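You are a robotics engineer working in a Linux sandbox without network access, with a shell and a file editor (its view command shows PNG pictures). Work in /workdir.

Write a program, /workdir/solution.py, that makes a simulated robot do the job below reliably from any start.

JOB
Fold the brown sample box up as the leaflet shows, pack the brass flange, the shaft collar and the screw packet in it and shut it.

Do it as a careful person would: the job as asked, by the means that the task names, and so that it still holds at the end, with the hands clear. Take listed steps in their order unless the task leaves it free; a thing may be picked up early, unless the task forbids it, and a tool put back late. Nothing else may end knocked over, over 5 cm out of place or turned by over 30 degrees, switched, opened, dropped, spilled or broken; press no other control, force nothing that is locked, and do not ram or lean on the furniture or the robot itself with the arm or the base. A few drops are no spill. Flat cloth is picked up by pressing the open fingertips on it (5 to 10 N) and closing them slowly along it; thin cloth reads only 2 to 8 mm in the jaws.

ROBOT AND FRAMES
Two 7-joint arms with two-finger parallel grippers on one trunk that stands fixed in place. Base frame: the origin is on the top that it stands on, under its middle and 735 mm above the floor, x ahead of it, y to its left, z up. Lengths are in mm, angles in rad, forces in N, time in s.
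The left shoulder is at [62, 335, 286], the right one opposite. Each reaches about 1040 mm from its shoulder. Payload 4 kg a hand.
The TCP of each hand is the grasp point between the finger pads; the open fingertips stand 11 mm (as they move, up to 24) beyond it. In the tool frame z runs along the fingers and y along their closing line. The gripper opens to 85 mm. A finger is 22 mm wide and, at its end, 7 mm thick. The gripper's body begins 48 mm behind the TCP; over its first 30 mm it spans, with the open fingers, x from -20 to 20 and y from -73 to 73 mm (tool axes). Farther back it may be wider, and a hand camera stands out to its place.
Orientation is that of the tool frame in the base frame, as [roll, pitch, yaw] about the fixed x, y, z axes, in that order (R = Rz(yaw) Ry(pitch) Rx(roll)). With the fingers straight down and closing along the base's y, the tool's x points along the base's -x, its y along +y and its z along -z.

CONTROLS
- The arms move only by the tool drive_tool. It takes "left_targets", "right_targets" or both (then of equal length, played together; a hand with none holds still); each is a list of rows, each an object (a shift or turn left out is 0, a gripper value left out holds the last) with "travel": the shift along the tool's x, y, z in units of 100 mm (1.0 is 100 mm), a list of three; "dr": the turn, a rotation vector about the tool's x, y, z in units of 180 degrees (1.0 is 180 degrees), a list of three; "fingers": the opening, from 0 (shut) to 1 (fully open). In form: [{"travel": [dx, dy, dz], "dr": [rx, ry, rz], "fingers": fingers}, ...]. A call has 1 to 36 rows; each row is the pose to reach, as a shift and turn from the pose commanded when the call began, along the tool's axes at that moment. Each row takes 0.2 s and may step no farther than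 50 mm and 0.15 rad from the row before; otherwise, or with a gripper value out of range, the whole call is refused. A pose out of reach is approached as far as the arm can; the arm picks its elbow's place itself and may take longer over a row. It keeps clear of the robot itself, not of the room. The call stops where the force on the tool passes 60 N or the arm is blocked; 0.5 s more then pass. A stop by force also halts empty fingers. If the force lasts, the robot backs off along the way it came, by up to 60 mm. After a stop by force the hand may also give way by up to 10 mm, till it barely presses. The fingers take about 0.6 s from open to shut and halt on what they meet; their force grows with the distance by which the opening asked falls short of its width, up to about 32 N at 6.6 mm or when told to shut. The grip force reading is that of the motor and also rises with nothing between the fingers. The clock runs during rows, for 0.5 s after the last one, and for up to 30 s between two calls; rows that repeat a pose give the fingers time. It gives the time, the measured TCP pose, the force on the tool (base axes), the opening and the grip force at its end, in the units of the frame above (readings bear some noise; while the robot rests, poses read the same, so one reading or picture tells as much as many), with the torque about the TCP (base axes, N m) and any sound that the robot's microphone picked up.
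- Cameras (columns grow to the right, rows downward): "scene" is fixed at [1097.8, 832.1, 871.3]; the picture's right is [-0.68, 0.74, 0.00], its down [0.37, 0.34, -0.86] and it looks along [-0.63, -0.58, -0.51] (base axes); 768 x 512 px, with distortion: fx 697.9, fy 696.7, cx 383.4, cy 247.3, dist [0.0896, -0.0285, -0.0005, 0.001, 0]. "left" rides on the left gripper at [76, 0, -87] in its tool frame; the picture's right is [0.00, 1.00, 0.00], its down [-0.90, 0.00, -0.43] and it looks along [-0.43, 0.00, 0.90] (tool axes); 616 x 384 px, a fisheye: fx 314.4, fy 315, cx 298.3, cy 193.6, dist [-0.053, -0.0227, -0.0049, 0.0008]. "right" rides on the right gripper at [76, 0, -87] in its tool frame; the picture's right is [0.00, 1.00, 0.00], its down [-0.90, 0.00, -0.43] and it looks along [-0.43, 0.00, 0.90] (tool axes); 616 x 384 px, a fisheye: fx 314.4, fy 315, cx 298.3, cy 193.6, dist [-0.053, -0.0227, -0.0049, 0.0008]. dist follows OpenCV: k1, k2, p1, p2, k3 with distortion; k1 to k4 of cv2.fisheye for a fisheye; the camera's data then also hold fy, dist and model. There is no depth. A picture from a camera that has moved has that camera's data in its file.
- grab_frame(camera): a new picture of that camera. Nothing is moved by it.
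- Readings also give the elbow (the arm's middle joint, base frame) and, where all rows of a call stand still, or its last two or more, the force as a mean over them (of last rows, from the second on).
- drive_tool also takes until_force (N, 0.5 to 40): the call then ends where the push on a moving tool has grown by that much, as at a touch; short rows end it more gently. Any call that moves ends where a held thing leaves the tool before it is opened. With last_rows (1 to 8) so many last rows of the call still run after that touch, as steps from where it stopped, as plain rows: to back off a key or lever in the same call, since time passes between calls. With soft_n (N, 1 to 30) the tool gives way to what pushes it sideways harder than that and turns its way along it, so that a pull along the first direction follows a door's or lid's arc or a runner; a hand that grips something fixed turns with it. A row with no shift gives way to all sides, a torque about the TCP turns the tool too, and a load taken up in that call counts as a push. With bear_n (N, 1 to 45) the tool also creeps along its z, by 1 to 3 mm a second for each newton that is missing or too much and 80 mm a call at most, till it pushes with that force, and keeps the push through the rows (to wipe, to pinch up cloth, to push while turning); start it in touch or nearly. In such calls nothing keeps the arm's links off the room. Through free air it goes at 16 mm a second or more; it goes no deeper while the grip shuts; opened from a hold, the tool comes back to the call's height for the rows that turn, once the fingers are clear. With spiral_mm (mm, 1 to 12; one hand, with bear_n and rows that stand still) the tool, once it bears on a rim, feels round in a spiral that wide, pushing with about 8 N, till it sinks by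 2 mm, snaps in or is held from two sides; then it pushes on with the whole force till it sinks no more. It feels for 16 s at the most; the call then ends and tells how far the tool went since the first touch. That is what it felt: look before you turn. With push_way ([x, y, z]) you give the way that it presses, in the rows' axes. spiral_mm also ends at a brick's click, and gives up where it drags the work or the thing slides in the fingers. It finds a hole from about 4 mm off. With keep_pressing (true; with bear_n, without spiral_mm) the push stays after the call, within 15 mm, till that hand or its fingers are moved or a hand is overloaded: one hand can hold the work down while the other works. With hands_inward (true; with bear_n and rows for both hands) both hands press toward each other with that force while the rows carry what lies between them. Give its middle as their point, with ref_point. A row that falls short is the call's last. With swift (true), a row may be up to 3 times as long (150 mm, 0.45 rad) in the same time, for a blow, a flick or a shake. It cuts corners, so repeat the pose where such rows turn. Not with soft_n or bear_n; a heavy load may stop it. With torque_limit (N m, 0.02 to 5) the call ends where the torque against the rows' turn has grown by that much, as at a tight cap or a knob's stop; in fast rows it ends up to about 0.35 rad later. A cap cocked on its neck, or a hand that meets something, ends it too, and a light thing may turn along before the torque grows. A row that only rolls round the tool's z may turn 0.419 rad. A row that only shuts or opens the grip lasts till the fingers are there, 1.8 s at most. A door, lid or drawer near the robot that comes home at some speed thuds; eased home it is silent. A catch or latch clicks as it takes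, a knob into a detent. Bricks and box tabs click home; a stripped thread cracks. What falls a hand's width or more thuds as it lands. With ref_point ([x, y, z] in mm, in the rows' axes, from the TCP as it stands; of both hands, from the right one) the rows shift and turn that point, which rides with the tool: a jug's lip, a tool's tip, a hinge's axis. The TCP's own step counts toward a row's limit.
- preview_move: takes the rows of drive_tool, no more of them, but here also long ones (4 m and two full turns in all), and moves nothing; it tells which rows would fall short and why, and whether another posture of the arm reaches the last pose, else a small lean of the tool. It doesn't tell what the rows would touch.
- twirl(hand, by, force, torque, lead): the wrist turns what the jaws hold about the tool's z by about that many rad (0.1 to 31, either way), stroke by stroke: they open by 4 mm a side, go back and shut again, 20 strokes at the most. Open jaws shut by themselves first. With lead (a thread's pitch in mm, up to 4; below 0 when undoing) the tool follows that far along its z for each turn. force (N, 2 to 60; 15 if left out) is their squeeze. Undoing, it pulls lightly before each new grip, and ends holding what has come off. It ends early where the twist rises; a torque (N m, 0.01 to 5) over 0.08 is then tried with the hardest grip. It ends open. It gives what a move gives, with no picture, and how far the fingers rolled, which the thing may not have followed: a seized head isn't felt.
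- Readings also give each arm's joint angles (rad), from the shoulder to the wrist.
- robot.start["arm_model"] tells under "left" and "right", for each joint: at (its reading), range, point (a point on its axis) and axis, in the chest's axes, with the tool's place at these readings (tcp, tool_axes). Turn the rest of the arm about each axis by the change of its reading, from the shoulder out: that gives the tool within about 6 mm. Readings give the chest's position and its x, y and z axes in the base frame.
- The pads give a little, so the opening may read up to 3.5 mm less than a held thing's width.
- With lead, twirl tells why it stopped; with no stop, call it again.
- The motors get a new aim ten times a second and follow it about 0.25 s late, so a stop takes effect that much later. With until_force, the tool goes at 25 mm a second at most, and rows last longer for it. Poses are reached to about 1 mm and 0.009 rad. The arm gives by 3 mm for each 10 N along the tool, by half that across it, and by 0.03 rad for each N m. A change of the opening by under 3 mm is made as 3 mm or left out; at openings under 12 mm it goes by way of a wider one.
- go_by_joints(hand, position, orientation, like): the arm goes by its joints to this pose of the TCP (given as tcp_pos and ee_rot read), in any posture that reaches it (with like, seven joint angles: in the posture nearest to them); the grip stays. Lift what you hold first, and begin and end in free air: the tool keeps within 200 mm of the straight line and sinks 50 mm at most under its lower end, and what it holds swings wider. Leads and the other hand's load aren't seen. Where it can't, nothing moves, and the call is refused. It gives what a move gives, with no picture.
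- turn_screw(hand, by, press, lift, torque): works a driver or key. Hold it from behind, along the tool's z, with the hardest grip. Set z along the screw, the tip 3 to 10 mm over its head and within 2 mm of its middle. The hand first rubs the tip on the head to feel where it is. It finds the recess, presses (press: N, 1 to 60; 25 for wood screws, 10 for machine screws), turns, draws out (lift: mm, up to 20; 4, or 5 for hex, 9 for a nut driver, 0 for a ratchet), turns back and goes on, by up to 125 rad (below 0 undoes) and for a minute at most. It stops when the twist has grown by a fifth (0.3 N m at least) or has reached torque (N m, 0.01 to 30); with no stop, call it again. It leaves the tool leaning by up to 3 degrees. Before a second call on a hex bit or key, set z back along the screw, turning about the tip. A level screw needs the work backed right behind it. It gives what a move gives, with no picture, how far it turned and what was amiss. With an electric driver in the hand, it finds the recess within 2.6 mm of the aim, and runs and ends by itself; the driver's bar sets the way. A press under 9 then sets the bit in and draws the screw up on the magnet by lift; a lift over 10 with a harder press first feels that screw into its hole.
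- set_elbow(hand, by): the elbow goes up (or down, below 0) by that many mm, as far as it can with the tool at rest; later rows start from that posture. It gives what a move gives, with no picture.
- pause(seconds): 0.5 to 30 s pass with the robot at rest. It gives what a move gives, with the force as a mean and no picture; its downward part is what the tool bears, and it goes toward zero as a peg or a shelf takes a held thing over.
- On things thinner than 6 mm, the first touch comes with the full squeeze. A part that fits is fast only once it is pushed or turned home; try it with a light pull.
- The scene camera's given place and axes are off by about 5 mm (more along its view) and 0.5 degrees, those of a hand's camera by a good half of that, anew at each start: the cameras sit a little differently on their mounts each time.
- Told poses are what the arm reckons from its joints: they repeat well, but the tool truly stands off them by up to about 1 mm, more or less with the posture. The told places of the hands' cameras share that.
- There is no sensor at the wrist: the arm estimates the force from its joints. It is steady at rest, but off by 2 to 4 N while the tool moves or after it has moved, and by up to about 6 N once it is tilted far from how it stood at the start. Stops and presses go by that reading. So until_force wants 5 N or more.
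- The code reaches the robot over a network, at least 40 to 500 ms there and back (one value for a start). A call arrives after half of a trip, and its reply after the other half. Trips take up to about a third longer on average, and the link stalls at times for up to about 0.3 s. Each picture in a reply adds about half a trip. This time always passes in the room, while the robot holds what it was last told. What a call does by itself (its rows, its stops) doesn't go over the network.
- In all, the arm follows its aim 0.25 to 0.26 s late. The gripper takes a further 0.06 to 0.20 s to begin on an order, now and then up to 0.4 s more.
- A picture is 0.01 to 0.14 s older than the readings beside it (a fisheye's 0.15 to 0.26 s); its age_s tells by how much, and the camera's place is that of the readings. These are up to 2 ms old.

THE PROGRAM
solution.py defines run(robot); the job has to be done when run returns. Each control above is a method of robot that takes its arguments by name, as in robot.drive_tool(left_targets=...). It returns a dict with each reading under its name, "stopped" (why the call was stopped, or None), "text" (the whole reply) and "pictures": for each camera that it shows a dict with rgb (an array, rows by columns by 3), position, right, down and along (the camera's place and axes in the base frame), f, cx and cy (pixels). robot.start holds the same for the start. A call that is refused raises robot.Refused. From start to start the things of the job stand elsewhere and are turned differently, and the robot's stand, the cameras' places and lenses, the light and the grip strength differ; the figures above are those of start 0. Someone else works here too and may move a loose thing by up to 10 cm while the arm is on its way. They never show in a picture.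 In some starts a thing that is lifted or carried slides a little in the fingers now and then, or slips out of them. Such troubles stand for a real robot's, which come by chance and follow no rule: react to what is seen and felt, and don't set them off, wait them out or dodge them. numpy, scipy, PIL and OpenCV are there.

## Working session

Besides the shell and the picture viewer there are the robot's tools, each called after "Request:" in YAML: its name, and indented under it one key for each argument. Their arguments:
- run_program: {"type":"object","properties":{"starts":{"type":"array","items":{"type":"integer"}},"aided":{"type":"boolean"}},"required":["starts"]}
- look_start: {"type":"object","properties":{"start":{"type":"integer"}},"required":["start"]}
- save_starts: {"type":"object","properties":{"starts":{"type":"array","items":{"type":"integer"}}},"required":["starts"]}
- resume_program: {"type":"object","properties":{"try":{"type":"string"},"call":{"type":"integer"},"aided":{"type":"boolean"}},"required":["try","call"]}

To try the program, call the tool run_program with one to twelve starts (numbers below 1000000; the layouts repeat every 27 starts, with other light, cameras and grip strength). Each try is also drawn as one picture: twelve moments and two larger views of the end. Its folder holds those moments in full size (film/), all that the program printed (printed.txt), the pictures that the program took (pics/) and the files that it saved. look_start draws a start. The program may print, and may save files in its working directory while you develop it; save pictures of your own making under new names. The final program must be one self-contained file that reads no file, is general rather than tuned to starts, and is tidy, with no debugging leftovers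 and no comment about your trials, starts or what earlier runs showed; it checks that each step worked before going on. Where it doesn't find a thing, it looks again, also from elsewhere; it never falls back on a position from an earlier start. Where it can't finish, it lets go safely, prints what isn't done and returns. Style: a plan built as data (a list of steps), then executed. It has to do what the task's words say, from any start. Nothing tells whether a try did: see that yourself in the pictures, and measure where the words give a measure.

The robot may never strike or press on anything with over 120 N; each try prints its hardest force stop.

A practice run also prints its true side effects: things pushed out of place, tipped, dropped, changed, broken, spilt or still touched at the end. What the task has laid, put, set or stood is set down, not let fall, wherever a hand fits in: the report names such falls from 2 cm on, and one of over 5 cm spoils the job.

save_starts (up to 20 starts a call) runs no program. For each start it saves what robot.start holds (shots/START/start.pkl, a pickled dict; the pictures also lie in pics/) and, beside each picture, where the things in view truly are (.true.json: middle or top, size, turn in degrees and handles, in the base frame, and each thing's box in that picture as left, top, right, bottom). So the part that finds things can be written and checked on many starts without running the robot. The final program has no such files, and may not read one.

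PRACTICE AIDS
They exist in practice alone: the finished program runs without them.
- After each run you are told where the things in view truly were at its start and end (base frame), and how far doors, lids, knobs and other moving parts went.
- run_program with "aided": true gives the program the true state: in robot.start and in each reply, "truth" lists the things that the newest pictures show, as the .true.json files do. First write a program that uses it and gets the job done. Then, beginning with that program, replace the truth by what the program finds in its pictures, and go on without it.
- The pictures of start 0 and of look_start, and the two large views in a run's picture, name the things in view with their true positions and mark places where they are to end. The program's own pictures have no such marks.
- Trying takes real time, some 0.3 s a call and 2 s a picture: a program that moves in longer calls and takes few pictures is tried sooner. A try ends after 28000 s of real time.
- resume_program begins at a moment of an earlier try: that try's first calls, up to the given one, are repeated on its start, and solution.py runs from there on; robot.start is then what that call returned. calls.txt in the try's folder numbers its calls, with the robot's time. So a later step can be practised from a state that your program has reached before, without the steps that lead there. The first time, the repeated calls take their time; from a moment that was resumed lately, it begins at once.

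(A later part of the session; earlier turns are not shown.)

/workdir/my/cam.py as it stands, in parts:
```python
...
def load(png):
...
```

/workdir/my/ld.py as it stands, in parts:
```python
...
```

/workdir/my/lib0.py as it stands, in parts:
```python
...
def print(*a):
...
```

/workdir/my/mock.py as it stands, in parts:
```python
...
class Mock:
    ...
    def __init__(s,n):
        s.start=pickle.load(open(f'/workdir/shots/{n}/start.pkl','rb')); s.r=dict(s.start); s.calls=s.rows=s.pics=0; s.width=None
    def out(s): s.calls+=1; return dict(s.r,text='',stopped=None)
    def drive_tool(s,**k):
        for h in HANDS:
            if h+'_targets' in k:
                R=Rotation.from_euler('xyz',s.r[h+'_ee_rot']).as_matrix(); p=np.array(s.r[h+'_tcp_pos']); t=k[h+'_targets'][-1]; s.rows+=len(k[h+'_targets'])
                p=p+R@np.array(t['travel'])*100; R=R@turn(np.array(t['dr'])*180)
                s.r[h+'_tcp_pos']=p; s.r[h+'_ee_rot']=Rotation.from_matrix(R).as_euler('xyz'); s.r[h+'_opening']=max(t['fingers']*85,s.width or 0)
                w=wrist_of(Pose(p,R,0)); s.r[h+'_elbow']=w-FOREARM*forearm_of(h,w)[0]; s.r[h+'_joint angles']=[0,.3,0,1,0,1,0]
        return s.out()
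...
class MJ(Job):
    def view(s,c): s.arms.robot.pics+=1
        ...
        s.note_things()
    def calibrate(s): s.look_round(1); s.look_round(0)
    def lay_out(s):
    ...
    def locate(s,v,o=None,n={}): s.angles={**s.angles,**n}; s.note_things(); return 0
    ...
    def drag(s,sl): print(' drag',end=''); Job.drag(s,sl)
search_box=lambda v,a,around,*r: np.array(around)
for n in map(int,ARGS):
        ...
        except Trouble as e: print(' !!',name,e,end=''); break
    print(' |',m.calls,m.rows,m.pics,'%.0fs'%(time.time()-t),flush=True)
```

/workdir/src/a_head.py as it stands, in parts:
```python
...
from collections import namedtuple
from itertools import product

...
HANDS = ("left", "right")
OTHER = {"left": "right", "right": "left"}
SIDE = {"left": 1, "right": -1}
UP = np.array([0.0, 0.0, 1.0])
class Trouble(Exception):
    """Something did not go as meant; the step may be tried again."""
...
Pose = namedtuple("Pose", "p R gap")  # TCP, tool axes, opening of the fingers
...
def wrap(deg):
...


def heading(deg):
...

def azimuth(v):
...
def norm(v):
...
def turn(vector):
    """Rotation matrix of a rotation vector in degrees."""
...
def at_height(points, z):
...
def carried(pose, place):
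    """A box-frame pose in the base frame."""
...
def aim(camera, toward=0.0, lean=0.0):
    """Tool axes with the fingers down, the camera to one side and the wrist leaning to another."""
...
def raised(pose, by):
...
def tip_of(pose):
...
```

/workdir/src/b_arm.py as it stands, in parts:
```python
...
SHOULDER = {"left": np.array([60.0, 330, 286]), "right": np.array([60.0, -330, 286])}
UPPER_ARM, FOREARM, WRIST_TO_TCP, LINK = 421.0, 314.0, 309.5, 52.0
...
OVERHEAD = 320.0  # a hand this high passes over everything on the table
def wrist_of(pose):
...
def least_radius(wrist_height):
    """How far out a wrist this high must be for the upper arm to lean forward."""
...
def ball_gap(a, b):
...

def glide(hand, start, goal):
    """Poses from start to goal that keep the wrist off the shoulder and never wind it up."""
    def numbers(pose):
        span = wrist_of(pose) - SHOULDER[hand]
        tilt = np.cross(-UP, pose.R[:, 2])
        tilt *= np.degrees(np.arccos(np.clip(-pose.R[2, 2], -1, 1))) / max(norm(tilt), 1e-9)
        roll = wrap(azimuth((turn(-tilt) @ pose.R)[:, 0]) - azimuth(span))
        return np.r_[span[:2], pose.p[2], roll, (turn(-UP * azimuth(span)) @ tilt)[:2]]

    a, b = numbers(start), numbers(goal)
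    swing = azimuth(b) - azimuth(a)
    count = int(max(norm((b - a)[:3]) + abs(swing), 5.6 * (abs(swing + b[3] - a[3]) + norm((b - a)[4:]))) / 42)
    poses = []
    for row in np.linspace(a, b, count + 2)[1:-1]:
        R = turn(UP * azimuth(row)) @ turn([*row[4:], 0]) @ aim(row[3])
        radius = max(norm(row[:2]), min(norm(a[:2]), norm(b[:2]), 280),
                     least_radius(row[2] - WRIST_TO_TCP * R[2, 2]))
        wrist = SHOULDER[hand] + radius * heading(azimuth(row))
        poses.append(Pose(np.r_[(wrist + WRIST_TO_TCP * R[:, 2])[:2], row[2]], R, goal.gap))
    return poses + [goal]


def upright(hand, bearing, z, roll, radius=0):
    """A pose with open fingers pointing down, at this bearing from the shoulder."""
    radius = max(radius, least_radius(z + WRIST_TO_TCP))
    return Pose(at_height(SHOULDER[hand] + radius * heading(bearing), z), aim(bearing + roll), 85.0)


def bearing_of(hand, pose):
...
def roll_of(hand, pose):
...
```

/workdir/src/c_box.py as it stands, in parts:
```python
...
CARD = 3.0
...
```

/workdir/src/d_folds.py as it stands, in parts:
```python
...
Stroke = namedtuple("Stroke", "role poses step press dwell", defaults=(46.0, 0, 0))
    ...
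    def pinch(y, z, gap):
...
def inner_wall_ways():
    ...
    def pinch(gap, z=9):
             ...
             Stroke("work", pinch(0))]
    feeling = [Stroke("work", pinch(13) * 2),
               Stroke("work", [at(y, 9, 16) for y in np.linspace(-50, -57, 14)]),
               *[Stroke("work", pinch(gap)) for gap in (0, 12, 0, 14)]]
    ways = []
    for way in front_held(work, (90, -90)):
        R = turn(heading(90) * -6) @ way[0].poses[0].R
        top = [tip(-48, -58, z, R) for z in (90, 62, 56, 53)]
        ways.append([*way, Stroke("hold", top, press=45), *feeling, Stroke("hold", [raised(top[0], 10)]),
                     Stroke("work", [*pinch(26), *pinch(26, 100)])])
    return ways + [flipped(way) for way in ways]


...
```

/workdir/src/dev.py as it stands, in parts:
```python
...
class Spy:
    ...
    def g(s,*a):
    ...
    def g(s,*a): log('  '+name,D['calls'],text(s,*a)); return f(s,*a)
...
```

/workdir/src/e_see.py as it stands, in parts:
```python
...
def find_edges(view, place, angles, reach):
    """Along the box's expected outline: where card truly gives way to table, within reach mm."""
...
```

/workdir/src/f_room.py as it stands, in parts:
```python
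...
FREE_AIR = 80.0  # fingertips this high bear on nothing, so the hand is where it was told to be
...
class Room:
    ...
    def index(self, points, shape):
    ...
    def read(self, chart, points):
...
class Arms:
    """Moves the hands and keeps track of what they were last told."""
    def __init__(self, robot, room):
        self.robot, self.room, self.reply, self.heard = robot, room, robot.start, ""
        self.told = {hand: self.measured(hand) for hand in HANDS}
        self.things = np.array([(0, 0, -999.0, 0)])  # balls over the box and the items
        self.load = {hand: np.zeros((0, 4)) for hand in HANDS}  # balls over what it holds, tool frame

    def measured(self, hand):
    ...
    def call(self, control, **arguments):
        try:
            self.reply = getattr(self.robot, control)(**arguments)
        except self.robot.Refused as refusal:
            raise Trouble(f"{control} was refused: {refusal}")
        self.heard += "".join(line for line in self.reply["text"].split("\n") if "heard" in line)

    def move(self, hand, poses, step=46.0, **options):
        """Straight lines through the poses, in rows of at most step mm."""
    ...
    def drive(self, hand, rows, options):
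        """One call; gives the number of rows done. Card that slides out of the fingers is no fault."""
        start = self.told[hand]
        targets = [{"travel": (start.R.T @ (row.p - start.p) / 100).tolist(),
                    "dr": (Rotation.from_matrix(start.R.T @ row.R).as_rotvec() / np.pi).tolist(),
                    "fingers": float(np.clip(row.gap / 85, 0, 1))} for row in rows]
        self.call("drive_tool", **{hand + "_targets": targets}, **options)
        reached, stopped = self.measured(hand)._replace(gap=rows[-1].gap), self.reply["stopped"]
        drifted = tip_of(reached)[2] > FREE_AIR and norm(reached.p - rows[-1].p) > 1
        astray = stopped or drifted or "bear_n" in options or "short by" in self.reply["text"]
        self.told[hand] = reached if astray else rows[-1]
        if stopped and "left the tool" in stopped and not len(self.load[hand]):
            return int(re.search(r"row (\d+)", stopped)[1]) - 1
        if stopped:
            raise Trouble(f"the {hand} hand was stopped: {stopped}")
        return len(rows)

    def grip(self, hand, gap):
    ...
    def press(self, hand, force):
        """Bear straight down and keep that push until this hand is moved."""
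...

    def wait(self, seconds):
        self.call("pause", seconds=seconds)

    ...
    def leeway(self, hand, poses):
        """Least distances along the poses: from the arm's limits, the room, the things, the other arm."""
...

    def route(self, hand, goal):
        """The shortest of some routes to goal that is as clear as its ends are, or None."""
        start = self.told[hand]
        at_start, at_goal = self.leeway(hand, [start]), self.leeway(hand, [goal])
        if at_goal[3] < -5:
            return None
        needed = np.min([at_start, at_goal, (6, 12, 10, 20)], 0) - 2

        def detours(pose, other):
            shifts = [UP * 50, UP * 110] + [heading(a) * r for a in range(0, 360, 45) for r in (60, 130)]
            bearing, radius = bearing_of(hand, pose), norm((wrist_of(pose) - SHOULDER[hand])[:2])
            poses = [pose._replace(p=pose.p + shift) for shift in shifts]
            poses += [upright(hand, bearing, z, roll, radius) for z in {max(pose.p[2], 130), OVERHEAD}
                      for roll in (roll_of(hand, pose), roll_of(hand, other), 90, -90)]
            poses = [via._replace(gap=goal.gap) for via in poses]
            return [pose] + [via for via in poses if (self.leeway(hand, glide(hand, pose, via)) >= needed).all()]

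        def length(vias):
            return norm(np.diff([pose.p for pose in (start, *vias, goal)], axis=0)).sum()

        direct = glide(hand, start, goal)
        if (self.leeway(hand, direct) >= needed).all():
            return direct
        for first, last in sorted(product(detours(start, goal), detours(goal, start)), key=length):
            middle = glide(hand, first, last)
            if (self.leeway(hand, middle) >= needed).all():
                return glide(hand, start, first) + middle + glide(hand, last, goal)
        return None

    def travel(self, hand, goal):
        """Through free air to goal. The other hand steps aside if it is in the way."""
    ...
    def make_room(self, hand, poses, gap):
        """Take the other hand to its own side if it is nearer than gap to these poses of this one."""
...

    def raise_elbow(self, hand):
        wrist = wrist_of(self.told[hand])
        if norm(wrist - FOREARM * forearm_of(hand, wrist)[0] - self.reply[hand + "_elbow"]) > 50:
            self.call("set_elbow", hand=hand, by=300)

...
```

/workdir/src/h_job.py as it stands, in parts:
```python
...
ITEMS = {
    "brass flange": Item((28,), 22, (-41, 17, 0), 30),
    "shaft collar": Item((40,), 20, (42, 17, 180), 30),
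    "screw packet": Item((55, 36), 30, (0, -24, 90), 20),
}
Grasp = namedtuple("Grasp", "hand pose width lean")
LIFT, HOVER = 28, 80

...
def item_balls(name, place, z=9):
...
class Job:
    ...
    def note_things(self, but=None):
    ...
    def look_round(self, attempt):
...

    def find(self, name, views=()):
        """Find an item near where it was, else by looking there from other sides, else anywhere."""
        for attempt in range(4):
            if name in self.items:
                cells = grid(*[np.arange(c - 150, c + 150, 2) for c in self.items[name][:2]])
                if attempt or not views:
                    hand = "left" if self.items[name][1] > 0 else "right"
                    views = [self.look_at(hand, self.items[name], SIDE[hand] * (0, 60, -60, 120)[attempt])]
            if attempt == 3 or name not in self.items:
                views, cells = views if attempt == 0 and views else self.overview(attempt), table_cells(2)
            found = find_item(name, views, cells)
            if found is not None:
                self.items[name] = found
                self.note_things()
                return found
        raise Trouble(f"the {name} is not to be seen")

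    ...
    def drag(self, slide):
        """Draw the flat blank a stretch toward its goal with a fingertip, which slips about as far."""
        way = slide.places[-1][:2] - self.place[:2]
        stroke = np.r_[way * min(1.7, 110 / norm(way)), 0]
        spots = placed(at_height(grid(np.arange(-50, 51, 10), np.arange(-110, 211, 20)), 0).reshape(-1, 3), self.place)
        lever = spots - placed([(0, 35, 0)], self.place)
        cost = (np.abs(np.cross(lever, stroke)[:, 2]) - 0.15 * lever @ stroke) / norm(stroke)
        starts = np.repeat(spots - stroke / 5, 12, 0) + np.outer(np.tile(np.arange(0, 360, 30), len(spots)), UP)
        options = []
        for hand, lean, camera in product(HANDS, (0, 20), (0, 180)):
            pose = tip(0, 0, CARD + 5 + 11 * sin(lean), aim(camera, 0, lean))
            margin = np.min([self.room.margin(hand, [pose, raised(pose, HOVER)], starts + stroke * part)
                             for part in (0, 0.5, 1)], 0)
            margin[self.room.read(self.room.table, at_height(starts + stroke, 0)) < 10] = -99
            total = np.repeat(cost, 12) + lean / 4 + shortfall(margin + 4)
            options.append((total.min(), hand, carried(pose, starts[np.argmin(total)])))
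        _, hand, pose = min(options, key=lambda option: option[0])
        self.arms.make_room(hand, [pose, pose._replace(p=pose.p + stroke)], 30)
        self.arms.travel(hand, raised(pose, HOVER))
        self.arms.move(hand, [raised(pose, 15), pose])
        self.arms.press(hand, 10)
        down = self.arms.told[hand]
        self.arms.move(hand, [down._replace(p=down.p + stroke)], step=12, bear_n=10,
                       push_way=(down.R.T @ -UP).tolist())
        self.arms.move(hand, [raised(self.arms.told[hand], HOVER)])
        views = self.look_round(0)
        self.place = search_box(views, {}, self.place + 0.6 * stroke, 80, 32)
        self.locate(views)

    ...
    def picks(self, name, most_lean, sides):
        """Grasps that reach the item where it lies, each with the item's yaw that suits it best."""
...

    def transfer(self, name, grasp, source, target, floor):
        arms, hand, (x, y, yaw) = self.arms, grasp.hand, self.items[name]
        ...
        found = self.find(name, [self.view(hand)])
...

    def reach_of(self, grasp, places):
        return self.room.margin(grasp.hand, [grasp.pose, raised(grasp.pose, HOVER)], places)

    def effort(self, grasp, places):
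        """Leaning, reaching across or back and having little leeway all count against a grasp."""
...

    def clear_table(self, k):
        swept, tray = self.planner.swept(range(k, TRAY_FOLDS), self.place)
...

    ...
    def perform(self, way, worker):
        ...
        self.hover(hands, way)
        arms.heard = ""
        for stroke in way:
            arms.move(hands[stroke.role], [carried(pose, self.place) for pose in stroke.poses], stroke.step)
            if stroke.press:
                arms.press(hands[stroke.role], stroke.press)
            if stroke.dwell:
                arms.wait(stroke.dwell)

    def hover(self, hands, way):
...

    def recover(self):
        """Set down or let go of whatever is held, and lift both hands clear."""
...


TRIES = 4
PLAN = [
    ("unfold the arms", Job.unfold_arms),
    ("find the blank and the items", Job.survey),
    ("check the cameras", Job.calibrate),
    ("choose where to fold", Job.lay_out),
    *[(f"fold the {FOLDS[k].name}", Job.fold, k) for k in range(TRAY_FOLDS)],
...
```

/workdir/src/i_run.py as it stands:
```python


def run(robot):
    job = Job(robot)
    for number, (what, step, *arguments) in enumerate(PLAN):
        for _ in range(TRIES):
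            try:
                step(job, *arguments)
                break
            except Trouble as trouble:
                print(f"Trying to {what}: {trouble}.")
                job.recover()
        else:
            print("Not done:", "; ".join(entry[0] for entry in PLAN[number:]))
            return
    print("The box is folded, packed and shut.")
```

```bash
cd /workdir; python - <<'E'
p='src/f_room.py'; s=open(p).read()
s=s.replace('''self.robot, self.room, self.reply, self.heard = robot, room, robot.start, ""''','''self.robot, self.room, self.reply = robot, room, robot.start''')
s=s.replace('''        self.heard += "".join(line for line in self.reply["text"].split("\\n") if "heard" in line)\n''','')
s=s.replace('''        if stopped:
            raise Trouble(f"the {hand} hand was stopped''','''        if stopped and "until_force" not in options:
            raise Trouble(f"the {hand} hand was stopped''')
s=s.replace('''    def wait(self, seconds):''','''    def set_down(self, hand, depth):
        """Lower the load by depth, or until it touches, and let go of it."""
        self.move(hand, [raised(self.told[hand], -depth)], step=4, until_force=12)
        self.load[hand] = np.zeros((0, 4))
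        self.move(hand, [self.told[hand]._replace(gap=min(self.measured(hand).gap + 9, 85))] * 3)

    def wait(self, seconds):''')
s=s.replace('''            return norm(np.diff([pose.p for pose in (start, *vias, goal)], axis=0)).sum()
''','''            legs = np.diff([pose.p for pose in (start, *vias, goal)], axis=0)
            return norm(legs * (1, 1, 20 if len(self.load[hand]) else 1)).sum()
''')
s=s.replace('''            shifts = [UP * 50, UP * 110] + [''','''            shifts = [UP * z for z in (30, 60, 110)] + [''')
s=s.replace('''for z in {max(pose.p[2], 130), OVERHEAD}''','''for z in {pose.p[2], 130, OVERHEAD}''')
open(p,'w').write(s)

p='src/h_job.py'; s=open(p).read()
s=s.replace("LIFT, HOVER = 28, 80","LIFT, OVER_WALL, HOVER = 15, 51, 80")
old=s[s.index('    def transfer(self'):s.index('    def reach_of(')]
new='''    def take(self, name, grasp, source):
        arms, hand, (x, y, yaw) = self.arms, grasp.hand, self.items[name]
        arms.travel(hand, carried(raised(grasp.pose, HOVER), source))
        found = self.find(name, [self.view(hand)])
        turned = wrap(2 * (found[2] - yaw)) / 2
        if norm(found[:2] - (x, y)) > 12 or abs(turned) > 12:
            raise Trouble(f"the {name} has been moved")
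        source = np.r_[found[:2], source[2] + turned]
        self.note_things(but=name)
        arms.travel(hand, carried(raised(grasp.pose, HOVER), source))
        arms.move(hand, [carried(raised(grasp.pose, z), source) for z in (30, 12, 4, 0)])
        if not -6 < arms.grip(hand, 0) - grasp.width < 4:
            raise Trouble(f"the {name} is not rightly in the fingers")
        pose, balls = arms.told[hand], item_balls(name, source)
        arms.load[hand] = np.c_[(balls[:, :3] - pose.p) @ pose.R, balls[:, 3]]
        arms.move(hand, [raised(pose, LIFT)])

    def carry_in(self, hand, down):
        """Bring the load to the tray just over the table, and lift it only to pass the wall."""
        arms = self.arms
        stops = [down._replace(p=down.p + heading(a) * r + UP * (LIFT - CARD))
                 for a, r in product(range(0, 360, 20), (80, 110, 140, 170))]
        for stop in sorted(stops, key=lambda stop: norm(stop.p - arms.told[hand].p) + 2 * norm(stop.p - down.p)):
            over = [raised(stop, OVER_WALL - LIFT), raised(down, OVER_WALL - CARD)]
            if arms.leeway(hand, [stop])[:3].min() > 10 and arms.leeway(hand, glide(hand, *over))[:2].min() > 0:
                arms.make_room(hand, [stop, *over], 20)
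                arms.travel(hand, stop)
                self.confirm(hand)
                return arms.move(hand, [over[0], *over, over[1], raised(down, 20), raised(down, LIFT)])
        raise Trouble("there is no way to the tray")

    def transfer(self, name, grasp, source, target, floor):
        arms, hand = self.arms, grasp.hand
        down = carried(raised(grasp.pose, floor), target)._replace(gap=0.0)
        self.take(name, grasp, source)
        try:
            if floor:
                self.carry_in(hand, down)
            else:
                arms.travel(hand, raised(down, LIFT))
        finally:
            self.items[name] = np.r_[tip_of(arms.told[hand])[:2], target[2]]
        if arms.measured(hand).gap < grasp.width - 8:
            raise Trouble(f"the {name} has slipped out")
        arms.set_down(hand, LIFT + 0.5)
        arms.move(hand, [raised(arms.told[hand], HOVER)])
        arms.grip(hand, grasp.pose.gap)
        if norm(self.find(name, [self.view(hand)])[:2] - target[:2]) > 12:
            raise Trouble(f"the {name} did not arrive")

'''
s=s.replace(old,new)
s=s.replace('''    def find(self, name, views=()):''','''    def confirm(self, hand):
        edges = find_edges(self.view(hand), self.place, self.angles, 4)
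        if len(edges.missed) > 10 + 0.3 * len(edges.panel):
            raise Trouble("the box has been moved")

    def find(self, name, views=()):''')
s=s.replace('''        arms.heard = ""
''','')
s=s.replace('''                arms.press(hands[stroke.role], stroke.press)
''','''                arms.press(hands[stroke.role], stroke.press)
            if stroke is way[0]:
                self.confirm(worker)
''')
old=s[s.index('    def recover(self):'):s.index('TRIES = 4')]
new='''    def let_go(self):
        """Set down or release whatever is held, and lift both hands clear; the pressing one last."""
        arms = self.arms
        for hand in sorted(HANDS, key=lambda hand: arms.reply[hand + "_wrist_force"][2]):
            pose = arms.told[hand] = arms.measured(hand)
            if len(arms.load[hand]) and pose.gap > 20:
                arms.told[hand] = pose._replace(gap=0.0)
                arms.set_down(hand, tip_of(pose)[2] - 4)
            elif pose.gap > 2 and tip_of(pose)[2] < FREE_AIR:
                arms.grip(hand, min(85, pose.gap + 12))
            arms.load[hand] = np.zeros((0, 4))
            arms.move(hand, [raised(arms.told[hand], max(0, 120 - tip_of(pose)[2]))], step=20)

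    def recover(self):
        """Let go, and see where everything is now."""
        self.let_go()
        if self.planner:
            self.locate(self.look_round(0))
            for name in ITEMS:
                self.find(name)


'''
s=s.replace(old,new).replace("TRIES = 4","TRIES = 5")
open(p,'w').write(s)

p='src/i_run.py'
open(p,'w').write('''

def attempt_step(job, what, step, *arguments):
    for attempt in range(TRIES):
        try:
            if attempt:
                job.recover()
            step(job, *arguments)
            return True
        except Trouble as trouble:
            print(f"Trying to {what}: {trouble}.")
    return False


def run(robot):
    job = Job(robot)
    for number, entry in enumerate(PLAN):
        if not attempt_step(job, *entry):
            attempt_step(job, "let go", Job.let_go)
            print("Not done:", "; ".join(entry[0] for entry in PLAN[number:]))
            return
    print("The box is folded, packed and shut.")
''')
p='src/d_folds.py'; s=open(p).read()
s=s.replace('''*feeling, Stroke("hold", [raised(top[0], 10)]),
                     Stroke("work", [*pinch(26), *pinch(26, 100)])])''','''*feeling,
                     Stroke("work", [*pinch(26), *pinch(26, 100)]), Stroke("hold", [raised(top[0], 10)])])''')
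open(p,'w').write(s)
p='my/mock.py'; s=open(p).read()
s=s.replace("    def calibrate(s):","    def confirm(s,h): pass\n    def calibrate(s):").replace("s.r[h+'_joint angles']=[0,.3,0,1,0,1,0]","s.r[h+'_joint angles']=[0,.3,0,1,0,1,0]; s.high=max(s.high,s.job.arms.told[h].p[2]*0+tip_of(Pose(p,R,s.width or 0))[2] if len(s.job.arms.load[h]) else 0)").replace("s.width=None\n    def out","s.width=None; s.high=0\n    def out").replace("j.n=n;","j.n=n; m.job=j;").replace("print(' |',m.calls","print(' | high %.0f'%m.high,m.calls")
open(p,'w').write(s)
E
rm -f /tmp/plan*.pkl; (python my/mock.py 0 2 7 12 15 > /tmp/m1.txt 2>&1 &  python my/mock.py 18 22 26 19 23 > /tmp/m2.txt 2>&1; wait); cat /tmp/m1.txt /tmp/m2.txt
```

```text
0: <col r lean20 [ 240 -540]> <fla r lean30 [ 120 -540]> drag slide [ 220 -160 -180] slide [220 -40 170] <fla r lean10 box> <col r lean0 box> <pac l lean40 [240 120]> <pac l lean0 box> slide [ 140 -160 -130] | high 27 273 2158 79 26s
2: <col l lean10 [440 220]> <fla l lean30 [420 340]> drag slide [ 260  160 -140] slide [ 280  160 -180] <fla l lean0 box> <col l lean10 box> !! pack the shaft collar no free way for the left hand | high 26 188 1518 55 30s
7: <col r lean10 [ 240 -220]> <pac l lean30 [240 500]> drag slide [220 160   0] slide [220  40  10] <fla r lean30 box> <col r lean10 box> <pac l lean10 box> slide [140 160 -50] | high 28 263 1957 77 23s
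12: <fla l lean0 [280 180]> <col r lean20 [ 120 -540]> drag drag drag slide [260 -60 160] <fla l lean0 box> !! pack the brass flange no free way for the left hand | high 298 177 1697 53 37s
15: <col l lean30 [420 340]> <fla r lean20 [ 140 -180]> drag drag drag drag drag drag slide [260  40  20] !! fold the left front ear no free way for the left hand | high 26 140 1213 39 43s
18: <col l lean10 [420 340]> <fla l lean20 [ 20 160]> <pac r lean40 [ 160 -520]> !! fold the right side no free way for the right hand | high 27 44 321 13 29s
22: <col l lean20 [440 340]> drag slide [260  60  20] <fla l lean30 box> <col l lean20 box> <pac r lean30 [120 -60]> <pac r lean0 box> slide [300  60  10] | high 29 252 2124 74 30s
26: <col l lean20 [440 340]> <fla r lean0 [ 220 -540]> !! fold the right side no free way for the right hand | high 24 34 301 11 27s
19: <col r lean20 [ 240 -540]> <fla r lean40 [ 140 -540]> drag drag drag slide [ 220 -160 -180] slide [220 -40 170] <fla r lean10 box> <col r lean0 box> <pac l lean10 box> slide [ 140 -160 -130] | high 27 282 2223 81 24s
23: <fla r lean30 [ 240 -540]> <col r lean20 [ 240 -440]> slide [220 -60  90] slide [220 -40 170] <fla r lean0 box> <col r lean10 box> <pac r lean0 box> slide [ 140 -160 -130] | high 26 251 1805 75 25s
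```

```bash
cd /workdir; python - <<'E'
p='my/mock.py'; s=open(p).read()
s=s.replace("search_box=lambda",'''_route=Arms.route
def route(s,h,g):
    t=time.time(); r=_route(s,h,g); a=s.told[h]
    def d(p): return f'{tip_of(p).astype(int)} b{bearing_of(h,p):.0f} r{norm((wrist_of(p)-SHOULDER[h])[:2]):.0f} roll{roll_of(h,p):.0f} lean{np.degrees(np.arccos(-p.R[2,2])):.0f}'
    if r is None and os.environ.get('V'): print('\\n   FAIL',h,'load',len(s.load[h]),d(a),s.leeway(h,[a]).astype(int),'->',d(g),s.leeway(h,[g]).astype(int),'direct',s.leeway(h,glide(h,a,g)).astype(int),'other',tip_of(s.told[OTHER[h]]).astype(int),'%.1fs'%(time.time()-t))
    if r and len(s.load[h]): s.robot.high=max(s.robot.high,max(tip_of(p._replace(gap=40))[2] for p in r))
    return r
Arms.route=route
search_box=lambda''')
open(p,'w').write(s)
E
(V=1 python my/mock.py 2 12 15 > /tmp/m1.txt 2>&1 &  V=1 python my/mock.py 18 26 > /tmp/m2.txt 2>&1; wait); cat /tmp/m1.txt /tmp/m2.txt; grep -n -A14 "def fake_room" my/t5.py | cut -c1-220
```

```text
2: <col l lean10 [440 220]> <fla l lean30 [420 340]> drag slide [ 260  160 -140]
   FAIL left load 0 [350 330 139] b0 r290 roll90 lean0 [ 61  75 100  25] -> [152  70 100] b-70 r276 roll-70 lean0 [60 79 97 37] direct [ 51  79  97 -48] other [297 134  98] 2.3s
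 slide [ 280  160 -180] <fla l lean0 box>
   FAIL right load 0 [232 217 100] b86 r531 roll5 lean24 [56 16 46 25] -> [ 328 -555  309] b-40 r351 roll5 lean0 [ 15  30 515 561] direct [ 15 -60  54  56] other [420 340  19] 1.4s

   FAIL right load 0 [232 217 100] b86 r531 roll5 lean24 [56 16 46 25] -> [ 328 -555  309] b-40 r351 roll5 lean0 [ 15  30 515 561] direct [ 15 -60  54  56] other [420 340  19] 1.4s
 <col l lean10 box>
   FAIL right load 0 [232 217 100] b86 r531 roll5 lean24 [56 16 46 -1] -> [ 328 -555  309] b-40 r351 roll5 lean0 [ 15  30 515 507] direct [ 15 -60  54  23] other [440 220  20] 0.8s

   FAIL right load 0 [232 217 100] b86 r531 roll5 lean24 [56 16 46 -1] -> [ 328 -555  309] b-40 r351 roll5 lean0 [ 15  30 515 507] direct [ 15 -60  54  23] other [440 220  20] 0.8s

   FAIL left load 8 [440 220  20] b-23 r358 roll-127 lean10 [26 22 48 -1] -> [277  73  20] b-43 r376 roll43 lean10 [ 74  94  11 -33] direct [ 33  26 -11 -33] other [232 217 100] 0.0s

   FAIL right load 0 [232 217 100] b86 r531 roll5 lean24 [56 16 46 -1] -> [ 328 -555  309] b-40 r351 roll5 lean0 [ 15  30 515 507] direct [ 15 -60  54  23] other [440 220  20] 0.6s

   FAIL left load 8 [440 220  20] b-23 r358 roll-127 lean10 [26 22 48 -1] -> [277  73  20] b-43 r376 roll43 lean10 [ 74  94  11 -33] direct [ 33  26 -11 -33] other [232 217 100] 0.0s
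 !! pack the shaft collar no free way for the left hand | high 132 188 1518 55 24s
12: <fla l lean0 [280 180]> <col r lean20 [ 120 -540]> drag drag drag slide [260 -60 160] <fla l lean0 box>
   FAIL right load 0 [234  10 100] b83 r372 roll-13 lean24 [64 94 46 17] -> [ 389 -450  309] b-20 r351 roll-13 lean0 [ 15  19 350 292] direct [ 15 -15  55 -18] other [326 -22 100] 0.4s

   FAIL right load 0 [234  10 100] b83 r372 roll-13 lean24 [64 94 46 17] -> [ 328 -555  309] b-40 r351 roll-13 lean0 [ 15  30 331 298] direct [ 14 -30  53 -18] other [326 -22 100] 0.8s

   FAIL left load 0 [326 -22 100] b-53 r442 roll33 lean0 [61 74 49 17] -> [280 180  89] b-34 r266 roll-116 lean0 [ 39 126 146  -8] direct [ 39  79  51 -34] other [234  10 100] 0.0s

   FAIL right load 0 [234  10 100] b83 r372 roll-13 lean24 [64 94 46 17] -> [ 389 -450  309] b-20 r351 roll-13 lean0 [ 15  19 350 292] direct [ 15 -15  55 -18] other [326 -22 100] 0.5s

   FAIL right load 0 [234  10 100] b83 r372 roll-13 lean24 [64 94 46 17] -> [ 328 -555  309] b-40 r351 roll-13 lean0 [ 15  30 331 298] direct [ 14 -30  53 -18] other [326 -22 100] 1.2s

   FAIL left load 0 [326 -22 100] b-53 r442 roll33 lean0 [61 74 49 17] -> [280 180  89] b-34 r266 roll-116 lean0 [ 39 126 146  -8] direct [ 39  79  51 -34] other [234  10 100] 0.0s
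 !! pack the brass flange no free way for the left hand | high 298 177 1697 53 20s
15: <col l lean30 [420 340]> <fla r lean20 [ 140 -180]> drag drag drag drag drag drag slide [260  40  20]
   FAIL right load 0 [332  29 100] b53 r452 roll57 lean0 [ 60 101  50  29] -> [ 411 -330  309] b0 r351 roll57 lean0 [ 15  14 364 221] direct [ 15 -50  83  21] other [227  28  99] 0.4s

   FAIL right load 0 [332  29 100] b53 r452 roll57 lean0 [ 60 101  50  29] -> [ 389 -450  309] b-20 r351 roll57 lean0 [ 15  19 418 225] direct [ 15 -70  80  18] other [227  28  99] 0.5s

   FAIL right load 0 [332  29 100] b53 r452 roll57 lean0 [ 60 101  50  29] -> [ 328 -555  309] b-40 r351 roll57 lean0 [ 15  30 457 229] direct [ 15 -85  77  14] other [227  28  99] 0.8s

   FAIL left load 0 [227  28  99] b-77 r344 roll-83 lean17 [66 78 60 29] -> [292  51  99] b-37 r406 roll57 lean17 [ 56  57  60 -42] direct [ 56  57  77 -80] other [332  29 100] 0.0s

   FAIL right load 0 [332  29 100] b53 r452 roll57 lean0 [ 60 101  50  29] -> [ 411 -330  309] b0 r351 roll57 lean0 [ 15  14 364 221] direct [ 15 -50  83  21] other [227  28  99] 0.4s

   FAIL right load 0 [332  29 100] b53 r452 roll57 lean0 [ 60 101  50  29] -> [ 389 -450  309] b-20 r351 roll57 lean0 [ 15  19 418 225] direct [ 15 -70  80  18] other [227  28  99] 0.5s

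   FAIL right load 0 [332  29 100] b53 r452 roll57 lean0 [ 60 101  50  29] -> [ 328 -555  309] b-40 r351 roll57 lean0 [ 15  30 457 229] direct [ 15 -85  77  14] other [227  28  99] 0.7s

   FAIL left load 0 [227  28  99] b-77 r344 roll-83 lean17 [66 78 60 29] -> [292  51  99] b-37 r406 roll57 lean17 [ 56  57  60 -42] direct [ 56  57  77 -80] other [332  29 100] 0.0s
 !! fold the left front ear no free way for the left hand | high 26 140 1213 39 19s
18: <col l lean10 [420 340]> <fla l lean20 [ 20 160]> <pac r lean40 [ 160 -520]>
   FAIL right load 8 [  96 -225   22] b39 r300 roll-16 lean40 [ 48  24  40 186] -> [ 160 -516   22] b-76 r413 roll-14 lean40 [ 48  57 335 330] direct [ 28 -84  49 206] other [ 20 158  92] 3.0s

   FAIL right load 8 [  96 -225   22] b39 r300 roll-16 lean40 [ 48  24  40 186] -> [ 160 -516   22] b-76 r413 roll-14 lean40 [ 48  57 335 330] direct [ 28 -84  49 206] other [ 20 158  92] 3.7s
 !! fold the right side no free way for the right hand | high 27 44 321 13 11s
/workdir/my/mock.py:45: RuntimeWarning: invalid value encountered in arccos
  def d(p): return f'{tip_of(p).astype(int)} b{bearing_of(h,p):.0f} r{norm((wrist_of(p)-SHOULDER[h])[:2]):.0f} roll{roll_of(h,p):.0f} lean{np.degrees(np.arccos(-p.R[2,2])):.0f}'
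26: <col l lean20 [440 340]> <fla r lean0 [ 220 -540]>
   FAIL right load 8 [ 12 110  19] b96 r443 roll-36 lean0 [ 63  30  15 125] -> [ 220 -540   19] b-53 r264 roll-97 leannan [ 20  22 282 582] direct [ 20 -79  13 145] other [438 340  93] 3.2s

   FAIL right load 8 [ 12 110  19] b96 r443 roll-36 lean0 [ 63  30  15 125] -> [ 220 -540   19] b-53 r264 roll-97 leannan [ 20  22 282 582] direct [ 20 -79  13 145] other [438 340  93] 3.2s
 !! fold the right side no free way for the right hand | high 24 34 301 11 11s
2:def fake_room(s,edge=None):
3-    T=things(s); r=Room(); X,Y=r.cells[...,0],r.cells[...,1]; B=T['brown sample box']['yaw']<0
4-    table=(X<(500 if B else edge or 300))&(X>(-120 if B else -260))&(Y>-600)&(Y<(400 if B else 560))
5-    tall=np.zeros_like(table)
6-    if B:
7-        L=T.get('leaflet',{'centre':[400,-350],'yaw':-90}); q=(r.cells-[*L['centre'][:2],0])@turn(UP*L['yaw']); tall=(abs(q[...,0])<210)&(abs(q[...,1])<97)
8-    r.table=-distance_to(table); r.tall=distance_to(tall)
9-    r.field=np.minimum(r.field,np.maximum(r.tall[...,None].astype('f4'),r.heights-TALLEST)); r.tall=np.minimum(r.tall,FARTHEST-X)
10-    return r
11-def show(P,place):
12-    for k,f in enumerate(P.folds):
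13-        for sl in P.slides(k,place):
14-            place=sl.places[-1]; print(' [',sl.hand,len(sl.places),place.astype(int),end=']')
15-        m=P.fold_margins(k,place[None]); print('',''.join(w[0] for w in f.name.split()),'%.0f'%m.max(),end=';')
16-    print()
```

```bash
cd /workdir; python - <<'E'
p='src/b_arm.py'; s=open(p).read()
old=s[s.index('def glide(hand'):s.index('def upright(')]
new='''def posture(hand, pose):
    """A pose as the wrist's x and y from the shoulder, the TCP's z, the roll and two leans."""
    span = wrist_of(pose) - SHOULDER[hand]
    tilt = np.cross(-UP, pose.R[:, 2])
    tilt *= np.degrees(np.arccos(np.clip(-pose.R[2, 2], -1, 1))) / max(norm(tilt), 1e-9)
    camera = azimuth((turn(-tilt) @ pose.R)[:, 0])
    return np.r_[span[:2], pose.p[2], wrap(camera - azimuth(span)), (turn(-UP * camera) @ tilt)[:2]]


def posed(hand, numbers, gap, radius=280):
    """The pose of a posture, with the wrist kept at least radius off the shoulder."""
    R = turn(UP * (azimuth(numbers) + numbers[3])) @ turn([*numbers[4:], 0]) @ aim(0)
    radius = max(norm(numbers[:2]), radius, least_radius(numbers[2] - WRIST_TO_TCP * R[2, 2]))
    wrist = SHOULDER[hand] + radius * heading(azimuth(numbers))
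    return Pose(at_height(wrist + WRIST_TO_TCP * R[:, 2], numbers[2]), R, gap)


def glide(hand, start, goal):
    """Poses from start to goal that keep the wrist off the shoulder and never wind it up."""
    a, b = posture(hand, start), posture(hand, goal)
    swing, radius = azimuth(b) - azimuth(a), min(norm(a[:2]), norm(b[:2]), 280)
    length = max(norm((b - a)[:3]) + abs(swing), 5.6 * (abs(swing + b[3] - a[3]) + norm((b - a)[4:])))
    return [posed(hand, row, goal.gap, radius) for row in np.linspace(a, b, int(length / 42) + 2)[1:-1]] + [goal]


'''
s=s.replace(old,new); open(p,'w').write(s)

p='src/f_room.py'; s=open(p).read()
old=s[s.index('    def route(self'):s.index('    def raise_elbow')]
new='''    def route(self, hand, goals):
        """Poses to one of the goals that are as clear of everything as the ends are, or None.

        Where the straight way is barred, trees of paths grow from both ends until they meet.
        """
        start = self.told[hand]
        needed = np.min([self.leeway(hand, [start]), self.leeway(hand, goals), (6, 12, 10, 20)], 0) - 2
        if self.leeway(hand, goals)[3] < -5:
            return None

        def clear(poses):
            return (self.leeway(hand, poses) >= needed).all()

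        def grow(tree, target, most=None):
            offsets = (np.array([numbers for numbers, _ in tree]) - posture(hand, target)) * (1, 1, 1, 2, 4, 4)
            path = tree[np.argmin(norm(offsets))][1]
            for pose in takewhile(lambda pose: clear([pose]), glide(hand, path[-1], target)[:most]):
                path = path + [pose]
                tree.append((posture(hand, pose), path))
            return path

        def straightened(path):
            cuts = ((k, glide(hand, path[0], path[k])) for k in range(len(path) - 1, 0, -1))
            k, poses = next((k, poses) for k, poses in cuts if k == 1 or clear(poses))
            return poses + (straightened(path[k:]) if k < len(path) - 1 else [])

        for poses in (glide(hand, start, goal) for goal in goals[:20]):
            if clear(poses):
                return poses
        ahead, back = ([(posture(hand, pose), [pose]) for pose in roots] for roots in ([start], goals))
        for count, numbers in enumerate(self.postures(hand, goals[0])):
            first, second = (ahead, back) if count % 2 else (back, ahead)
            there = grow(first, posed(hand, numbers, goals[0].gap), 3)
            met = grow(second, there[-1])
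            if met[-1] is there[-1]:
                path = there + met[-2::-1]
                return straightened(path if first is ahead else path[::-1])
        return None

    def postures(self, hand, goal):
        """Random postures to steer by. A load stays level, and low for as long as there is hope."""
        lowest = min(self.told[hand].p[2], goal.p[2])
        numbers = self.dice.uniform((-250, -650, lowest, -150, -25, -25), (500, 650, OVERHEAD + 20, 150, 25, 25),
                                    (600, 6))
        if len(self.load[hand]):
            numbers[:, 4:] = posture(hand, goal)[4:]
            numbers[:400, 2] = lowest + np.repeat((0, 30), 200)
        return numbers

    def travel(self, hand, goal):
        """Through free air to goal. The other hand steps aside if it is in the way."""
        self.make_room(hand, [goal], 0)
        direct = glide(hand, self.told[hand], goal)
        if self.leeway(hand, direct)[3] < -60:
            self.make_room(hand, direct, 20)
        route = self.route(hand, [goal])
        if not route:
            self.make_room(hand, direct, 150)
            route = self.route(hand, [goal])
        if not route:
            raise Trouble(f"no free way for the {hand} hand")
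        self.move(hand, route)
        self.raise_elbow(hand)

    def make_room(self, hand, poses, gap):
        """Take the other hand aside if it is nearer than gap to these poses of this one."""
        other, busy = OTHER[hand], np.vstack([self.balls(hand, pose) for pose in poses])
        now = self.told[other]
        if ball_gap(busy, self.balls(other)) >= gap:
            return
        rests = [upright(other, bearing * SIDE[other], z, np.clip(roll_of(other, now), -90, 90), radius)
                 for bearing, z, radius in product(range(-60, 61, 20), (150, OVERHEAD), (290, 380))]
        rests = [rest._replace(gap=now.gap) for rest in rests if self.leeway(other, [rest]).min() > 10]
        gaps = np.array([ball_gap(busy, self.balls(other, rest)) for rest in rests])
        rests = [rest for rest, apart in zip(rests, gaps) if apart >= min(gap + 60, gaps.max())]
        route = rests and self.route(other, sorted(rests, key=lambda rest: norm(rest.p - now.p)))
        self.move(other, route or [])

'''
s=s.replace(old,new)
s=s.replace("        self.things = np.array([(0, 0, -999.0, 0)])","        self.dice = np.random.default_rng(0)\n        self.things = np.array([(0, 0, -999.0, 0)])")
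open(p,'w').write(s)
p='src/a_head.py'; s=open(p).read(); s=s.replace("import product","import product, takewhile"); open(p,'w').write(s)

p='src/h_job.py'; s=open(p).read()
old=s[s.index('        options = []\n        for grasp, source in self.picks(name, 50, 2):'):s.index('    def clear_table')]
new='''        options = []
        for grasp, source in self.picks(name, 50, 2):
            cost = (self.effort(grasp, source[None]) + norm(spots[:, :2] - source[:2]) / 2
                    + self.effort(grasp, spots) + later)
            options += [(cost[i], grasp, source, spots[i]) for i in np.argsort(cost)[:60]]
        if not options:
            raise Trouble(f"the {name} is out of reach")

        def with_detour(option):
            cost, grasp, *ends = option
            way = glide(grasp.hand, *(carried(raised(grasp.pose, LIFT), end) for end in ends))
            return cost + 400 * (self.arms.leeway(grasp.hand, way)[:3].min() < 5)

        self.transfer(name, *min(sorted(options, key=lambda option: option[0])[:300], key=with_detour)[1:], 0)

'''
s=s.replace(old,new); open(p,'w').write(s)
p='my/mock.py'; s=open(p).read()
s=s.replace("def route(s,h,g):\n    t=time.time(); r=_route(s,h,g); a=s.told[h]","def route(s,h,g):\n    t=time.time(); r=_route(s,h,g); a=s.told[h]; g=g[0]\n    if r and time.time()-t>1.5: print(' (%.0fs)'%(time.time()-t),end='')")
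open(p,'w').write(s)
E
(V=1 python my/mock.py 2 12 15 > /tmp/m1.txt 2>&1 &  V=1 python my/mock.py 18 26 22 > /tmp/m2.txt 2>&1; wait); cat /tmp/m1.txt /tmp/m2.txt | grep -v -i warn
```

```text
2: <col l lean10 [440 220]> <fla l lean30 [420 340]> drag slide [ 260  160 -140]
   FAIL left load 0 [350 330 139] b0 r290 roll90 lean0 [ 61  75 100  25] -> [152  70 100] b-70 r276 roll-70 lean0 [60 79 97 37] direct [ 51  79  97 -48] other [297 134  98] 2.9s
 slide [ 280  160 -180] <fla l lean0 box> <col l lean10 box> <pac l lean0 box> (2s) slide [120 140 -80] | high 27 264 1990 77 17s
12: <fla l lean0 [280 180]> <col l lean20 [380 160]> drag drag drag slide [260 -60 160] <fla l lean0 box> (2s) (2s) (2s) <col l lean0 box> <pac r lean30 [ 400 -220]>
   FAIL right load 8 [  22 -463   23] b-90 r296 roll12 lean30 [ 45  58 175 364] -> [ 400 -220   23] b44 r275 roll106 lean30 [24 71 23 99] direct [  24 -125   23   99] other [205  78 133] 2.8s

   FAIL right load 8 [  22 -463   23] b-90 r296 roll12 lean30 [ 45  58 175 555] -> [ 400 -220   23] b44 r275 roll106 lean30 [ 24  71  23 275] direct [  24 -125   23  275] other [332 230 133] 3.4s
 !! pack the screw packet no free way for the right hand | high 78 205 1546 58 27s
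15: <col l lean30 [420 340]> <fla r lean20 [ 180 -200]> drag drag drag drag drag drag slide [260  40  20] slide [200  80  40] <fla r lean20 box> <col l lean0 box> <pac l lean0 box>
   FAIL right load 0 [ 235 -634  300] b-60 r351 roll-29 lean0 [ 14  60 659 301] -> [187 294 101] b73 r593 roll-33 lean13 [51 42 98 52] direct [ 14 -60  98  52] other [ 59 187 100] 4.1s

   FAIL right load 0 [ 235 -634  300] b-60 r351 roll-29 lean0 [ 14  60 659 567] -> [187 294 101] b73 r593 roll-33 lean13 [51 42 98 84] direct [ 14 -60  98  84] other [235 634 296] 4.4s
 !! fold the right lid wing no free way for the right hand | high 27 251 1747 68 22s
18: <col l lean10 [420 340]> <fla l lean20 [ 20 160]> <pac r lean40 [ 160 -520]>
   FAIL right load 8 [  96 -225   22] b39 r300 roll-16 lean40 [ 48  24  40 186] -> [ 160 -516   22] b-76 r413 roll-14 lean40 [ 48  57 335 330] direct [ 28 -84  49 206] other [ 20 158  92] 2.6s

   FAIL right load 8 [  96 -225   22] b39 r300 roll-16 lean40 [ 48  24  40 186] -> [ 160 -516   22] b-76 r413 roll-14 lean40 [ 48  57 335 330] direct [ 28 -84  49 206] other [ 20 158  92] 2.6s
 !! fold the right side no free way for the right hand | high 27 43 274 13 15s
26: <col l lean20 [440 340]>
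   FAIL left load 0 [282 143 139] b-40 r290 roll90 lean0 [ 61 135 139  77] -> [ 89 164  93] b-78 r280 roll3 lean20 [49 75 84 30] direct [49 62 84  1] other [211 -36 154] 2.3s
 <fla l lean30 [ 20 200]>
   FAIL left load 0 [ 18 199  93] b-131 r281 roll-19 lean30 [ 29  41  73 220] -> [211 132 101] b-45 r314 roll117 lean13 [ 36 122  98  62] direct [31  1 68 62] other [205 -26 100] 2.8s
 slide [260  60  20] <fla l lean30 box> (3s) <col l lean20 box> <pac l lean0 box>
   FAIL right load 0 [ 389 -450  296] b-20 r351 roll-33 lean0 [ 15  20 512 299] -> [164 208 100] b85 r439 roll111 lean21 [ 38  55 100  43] direct [ 14 -50 100 -43] other [268  37  95] 2.6s
 (2s) slide [300  60  10] | high 91 247 1973 72 25s
22: <col l lean20 [440 340]> drag slide [260  60  20] <fla l lean30 box> (2s) <col l lean20 box> <pac r lean30 [120 -60]> <pac r lean0 box> slide [300  60  10] | high 86 250 1834 74 12s
```

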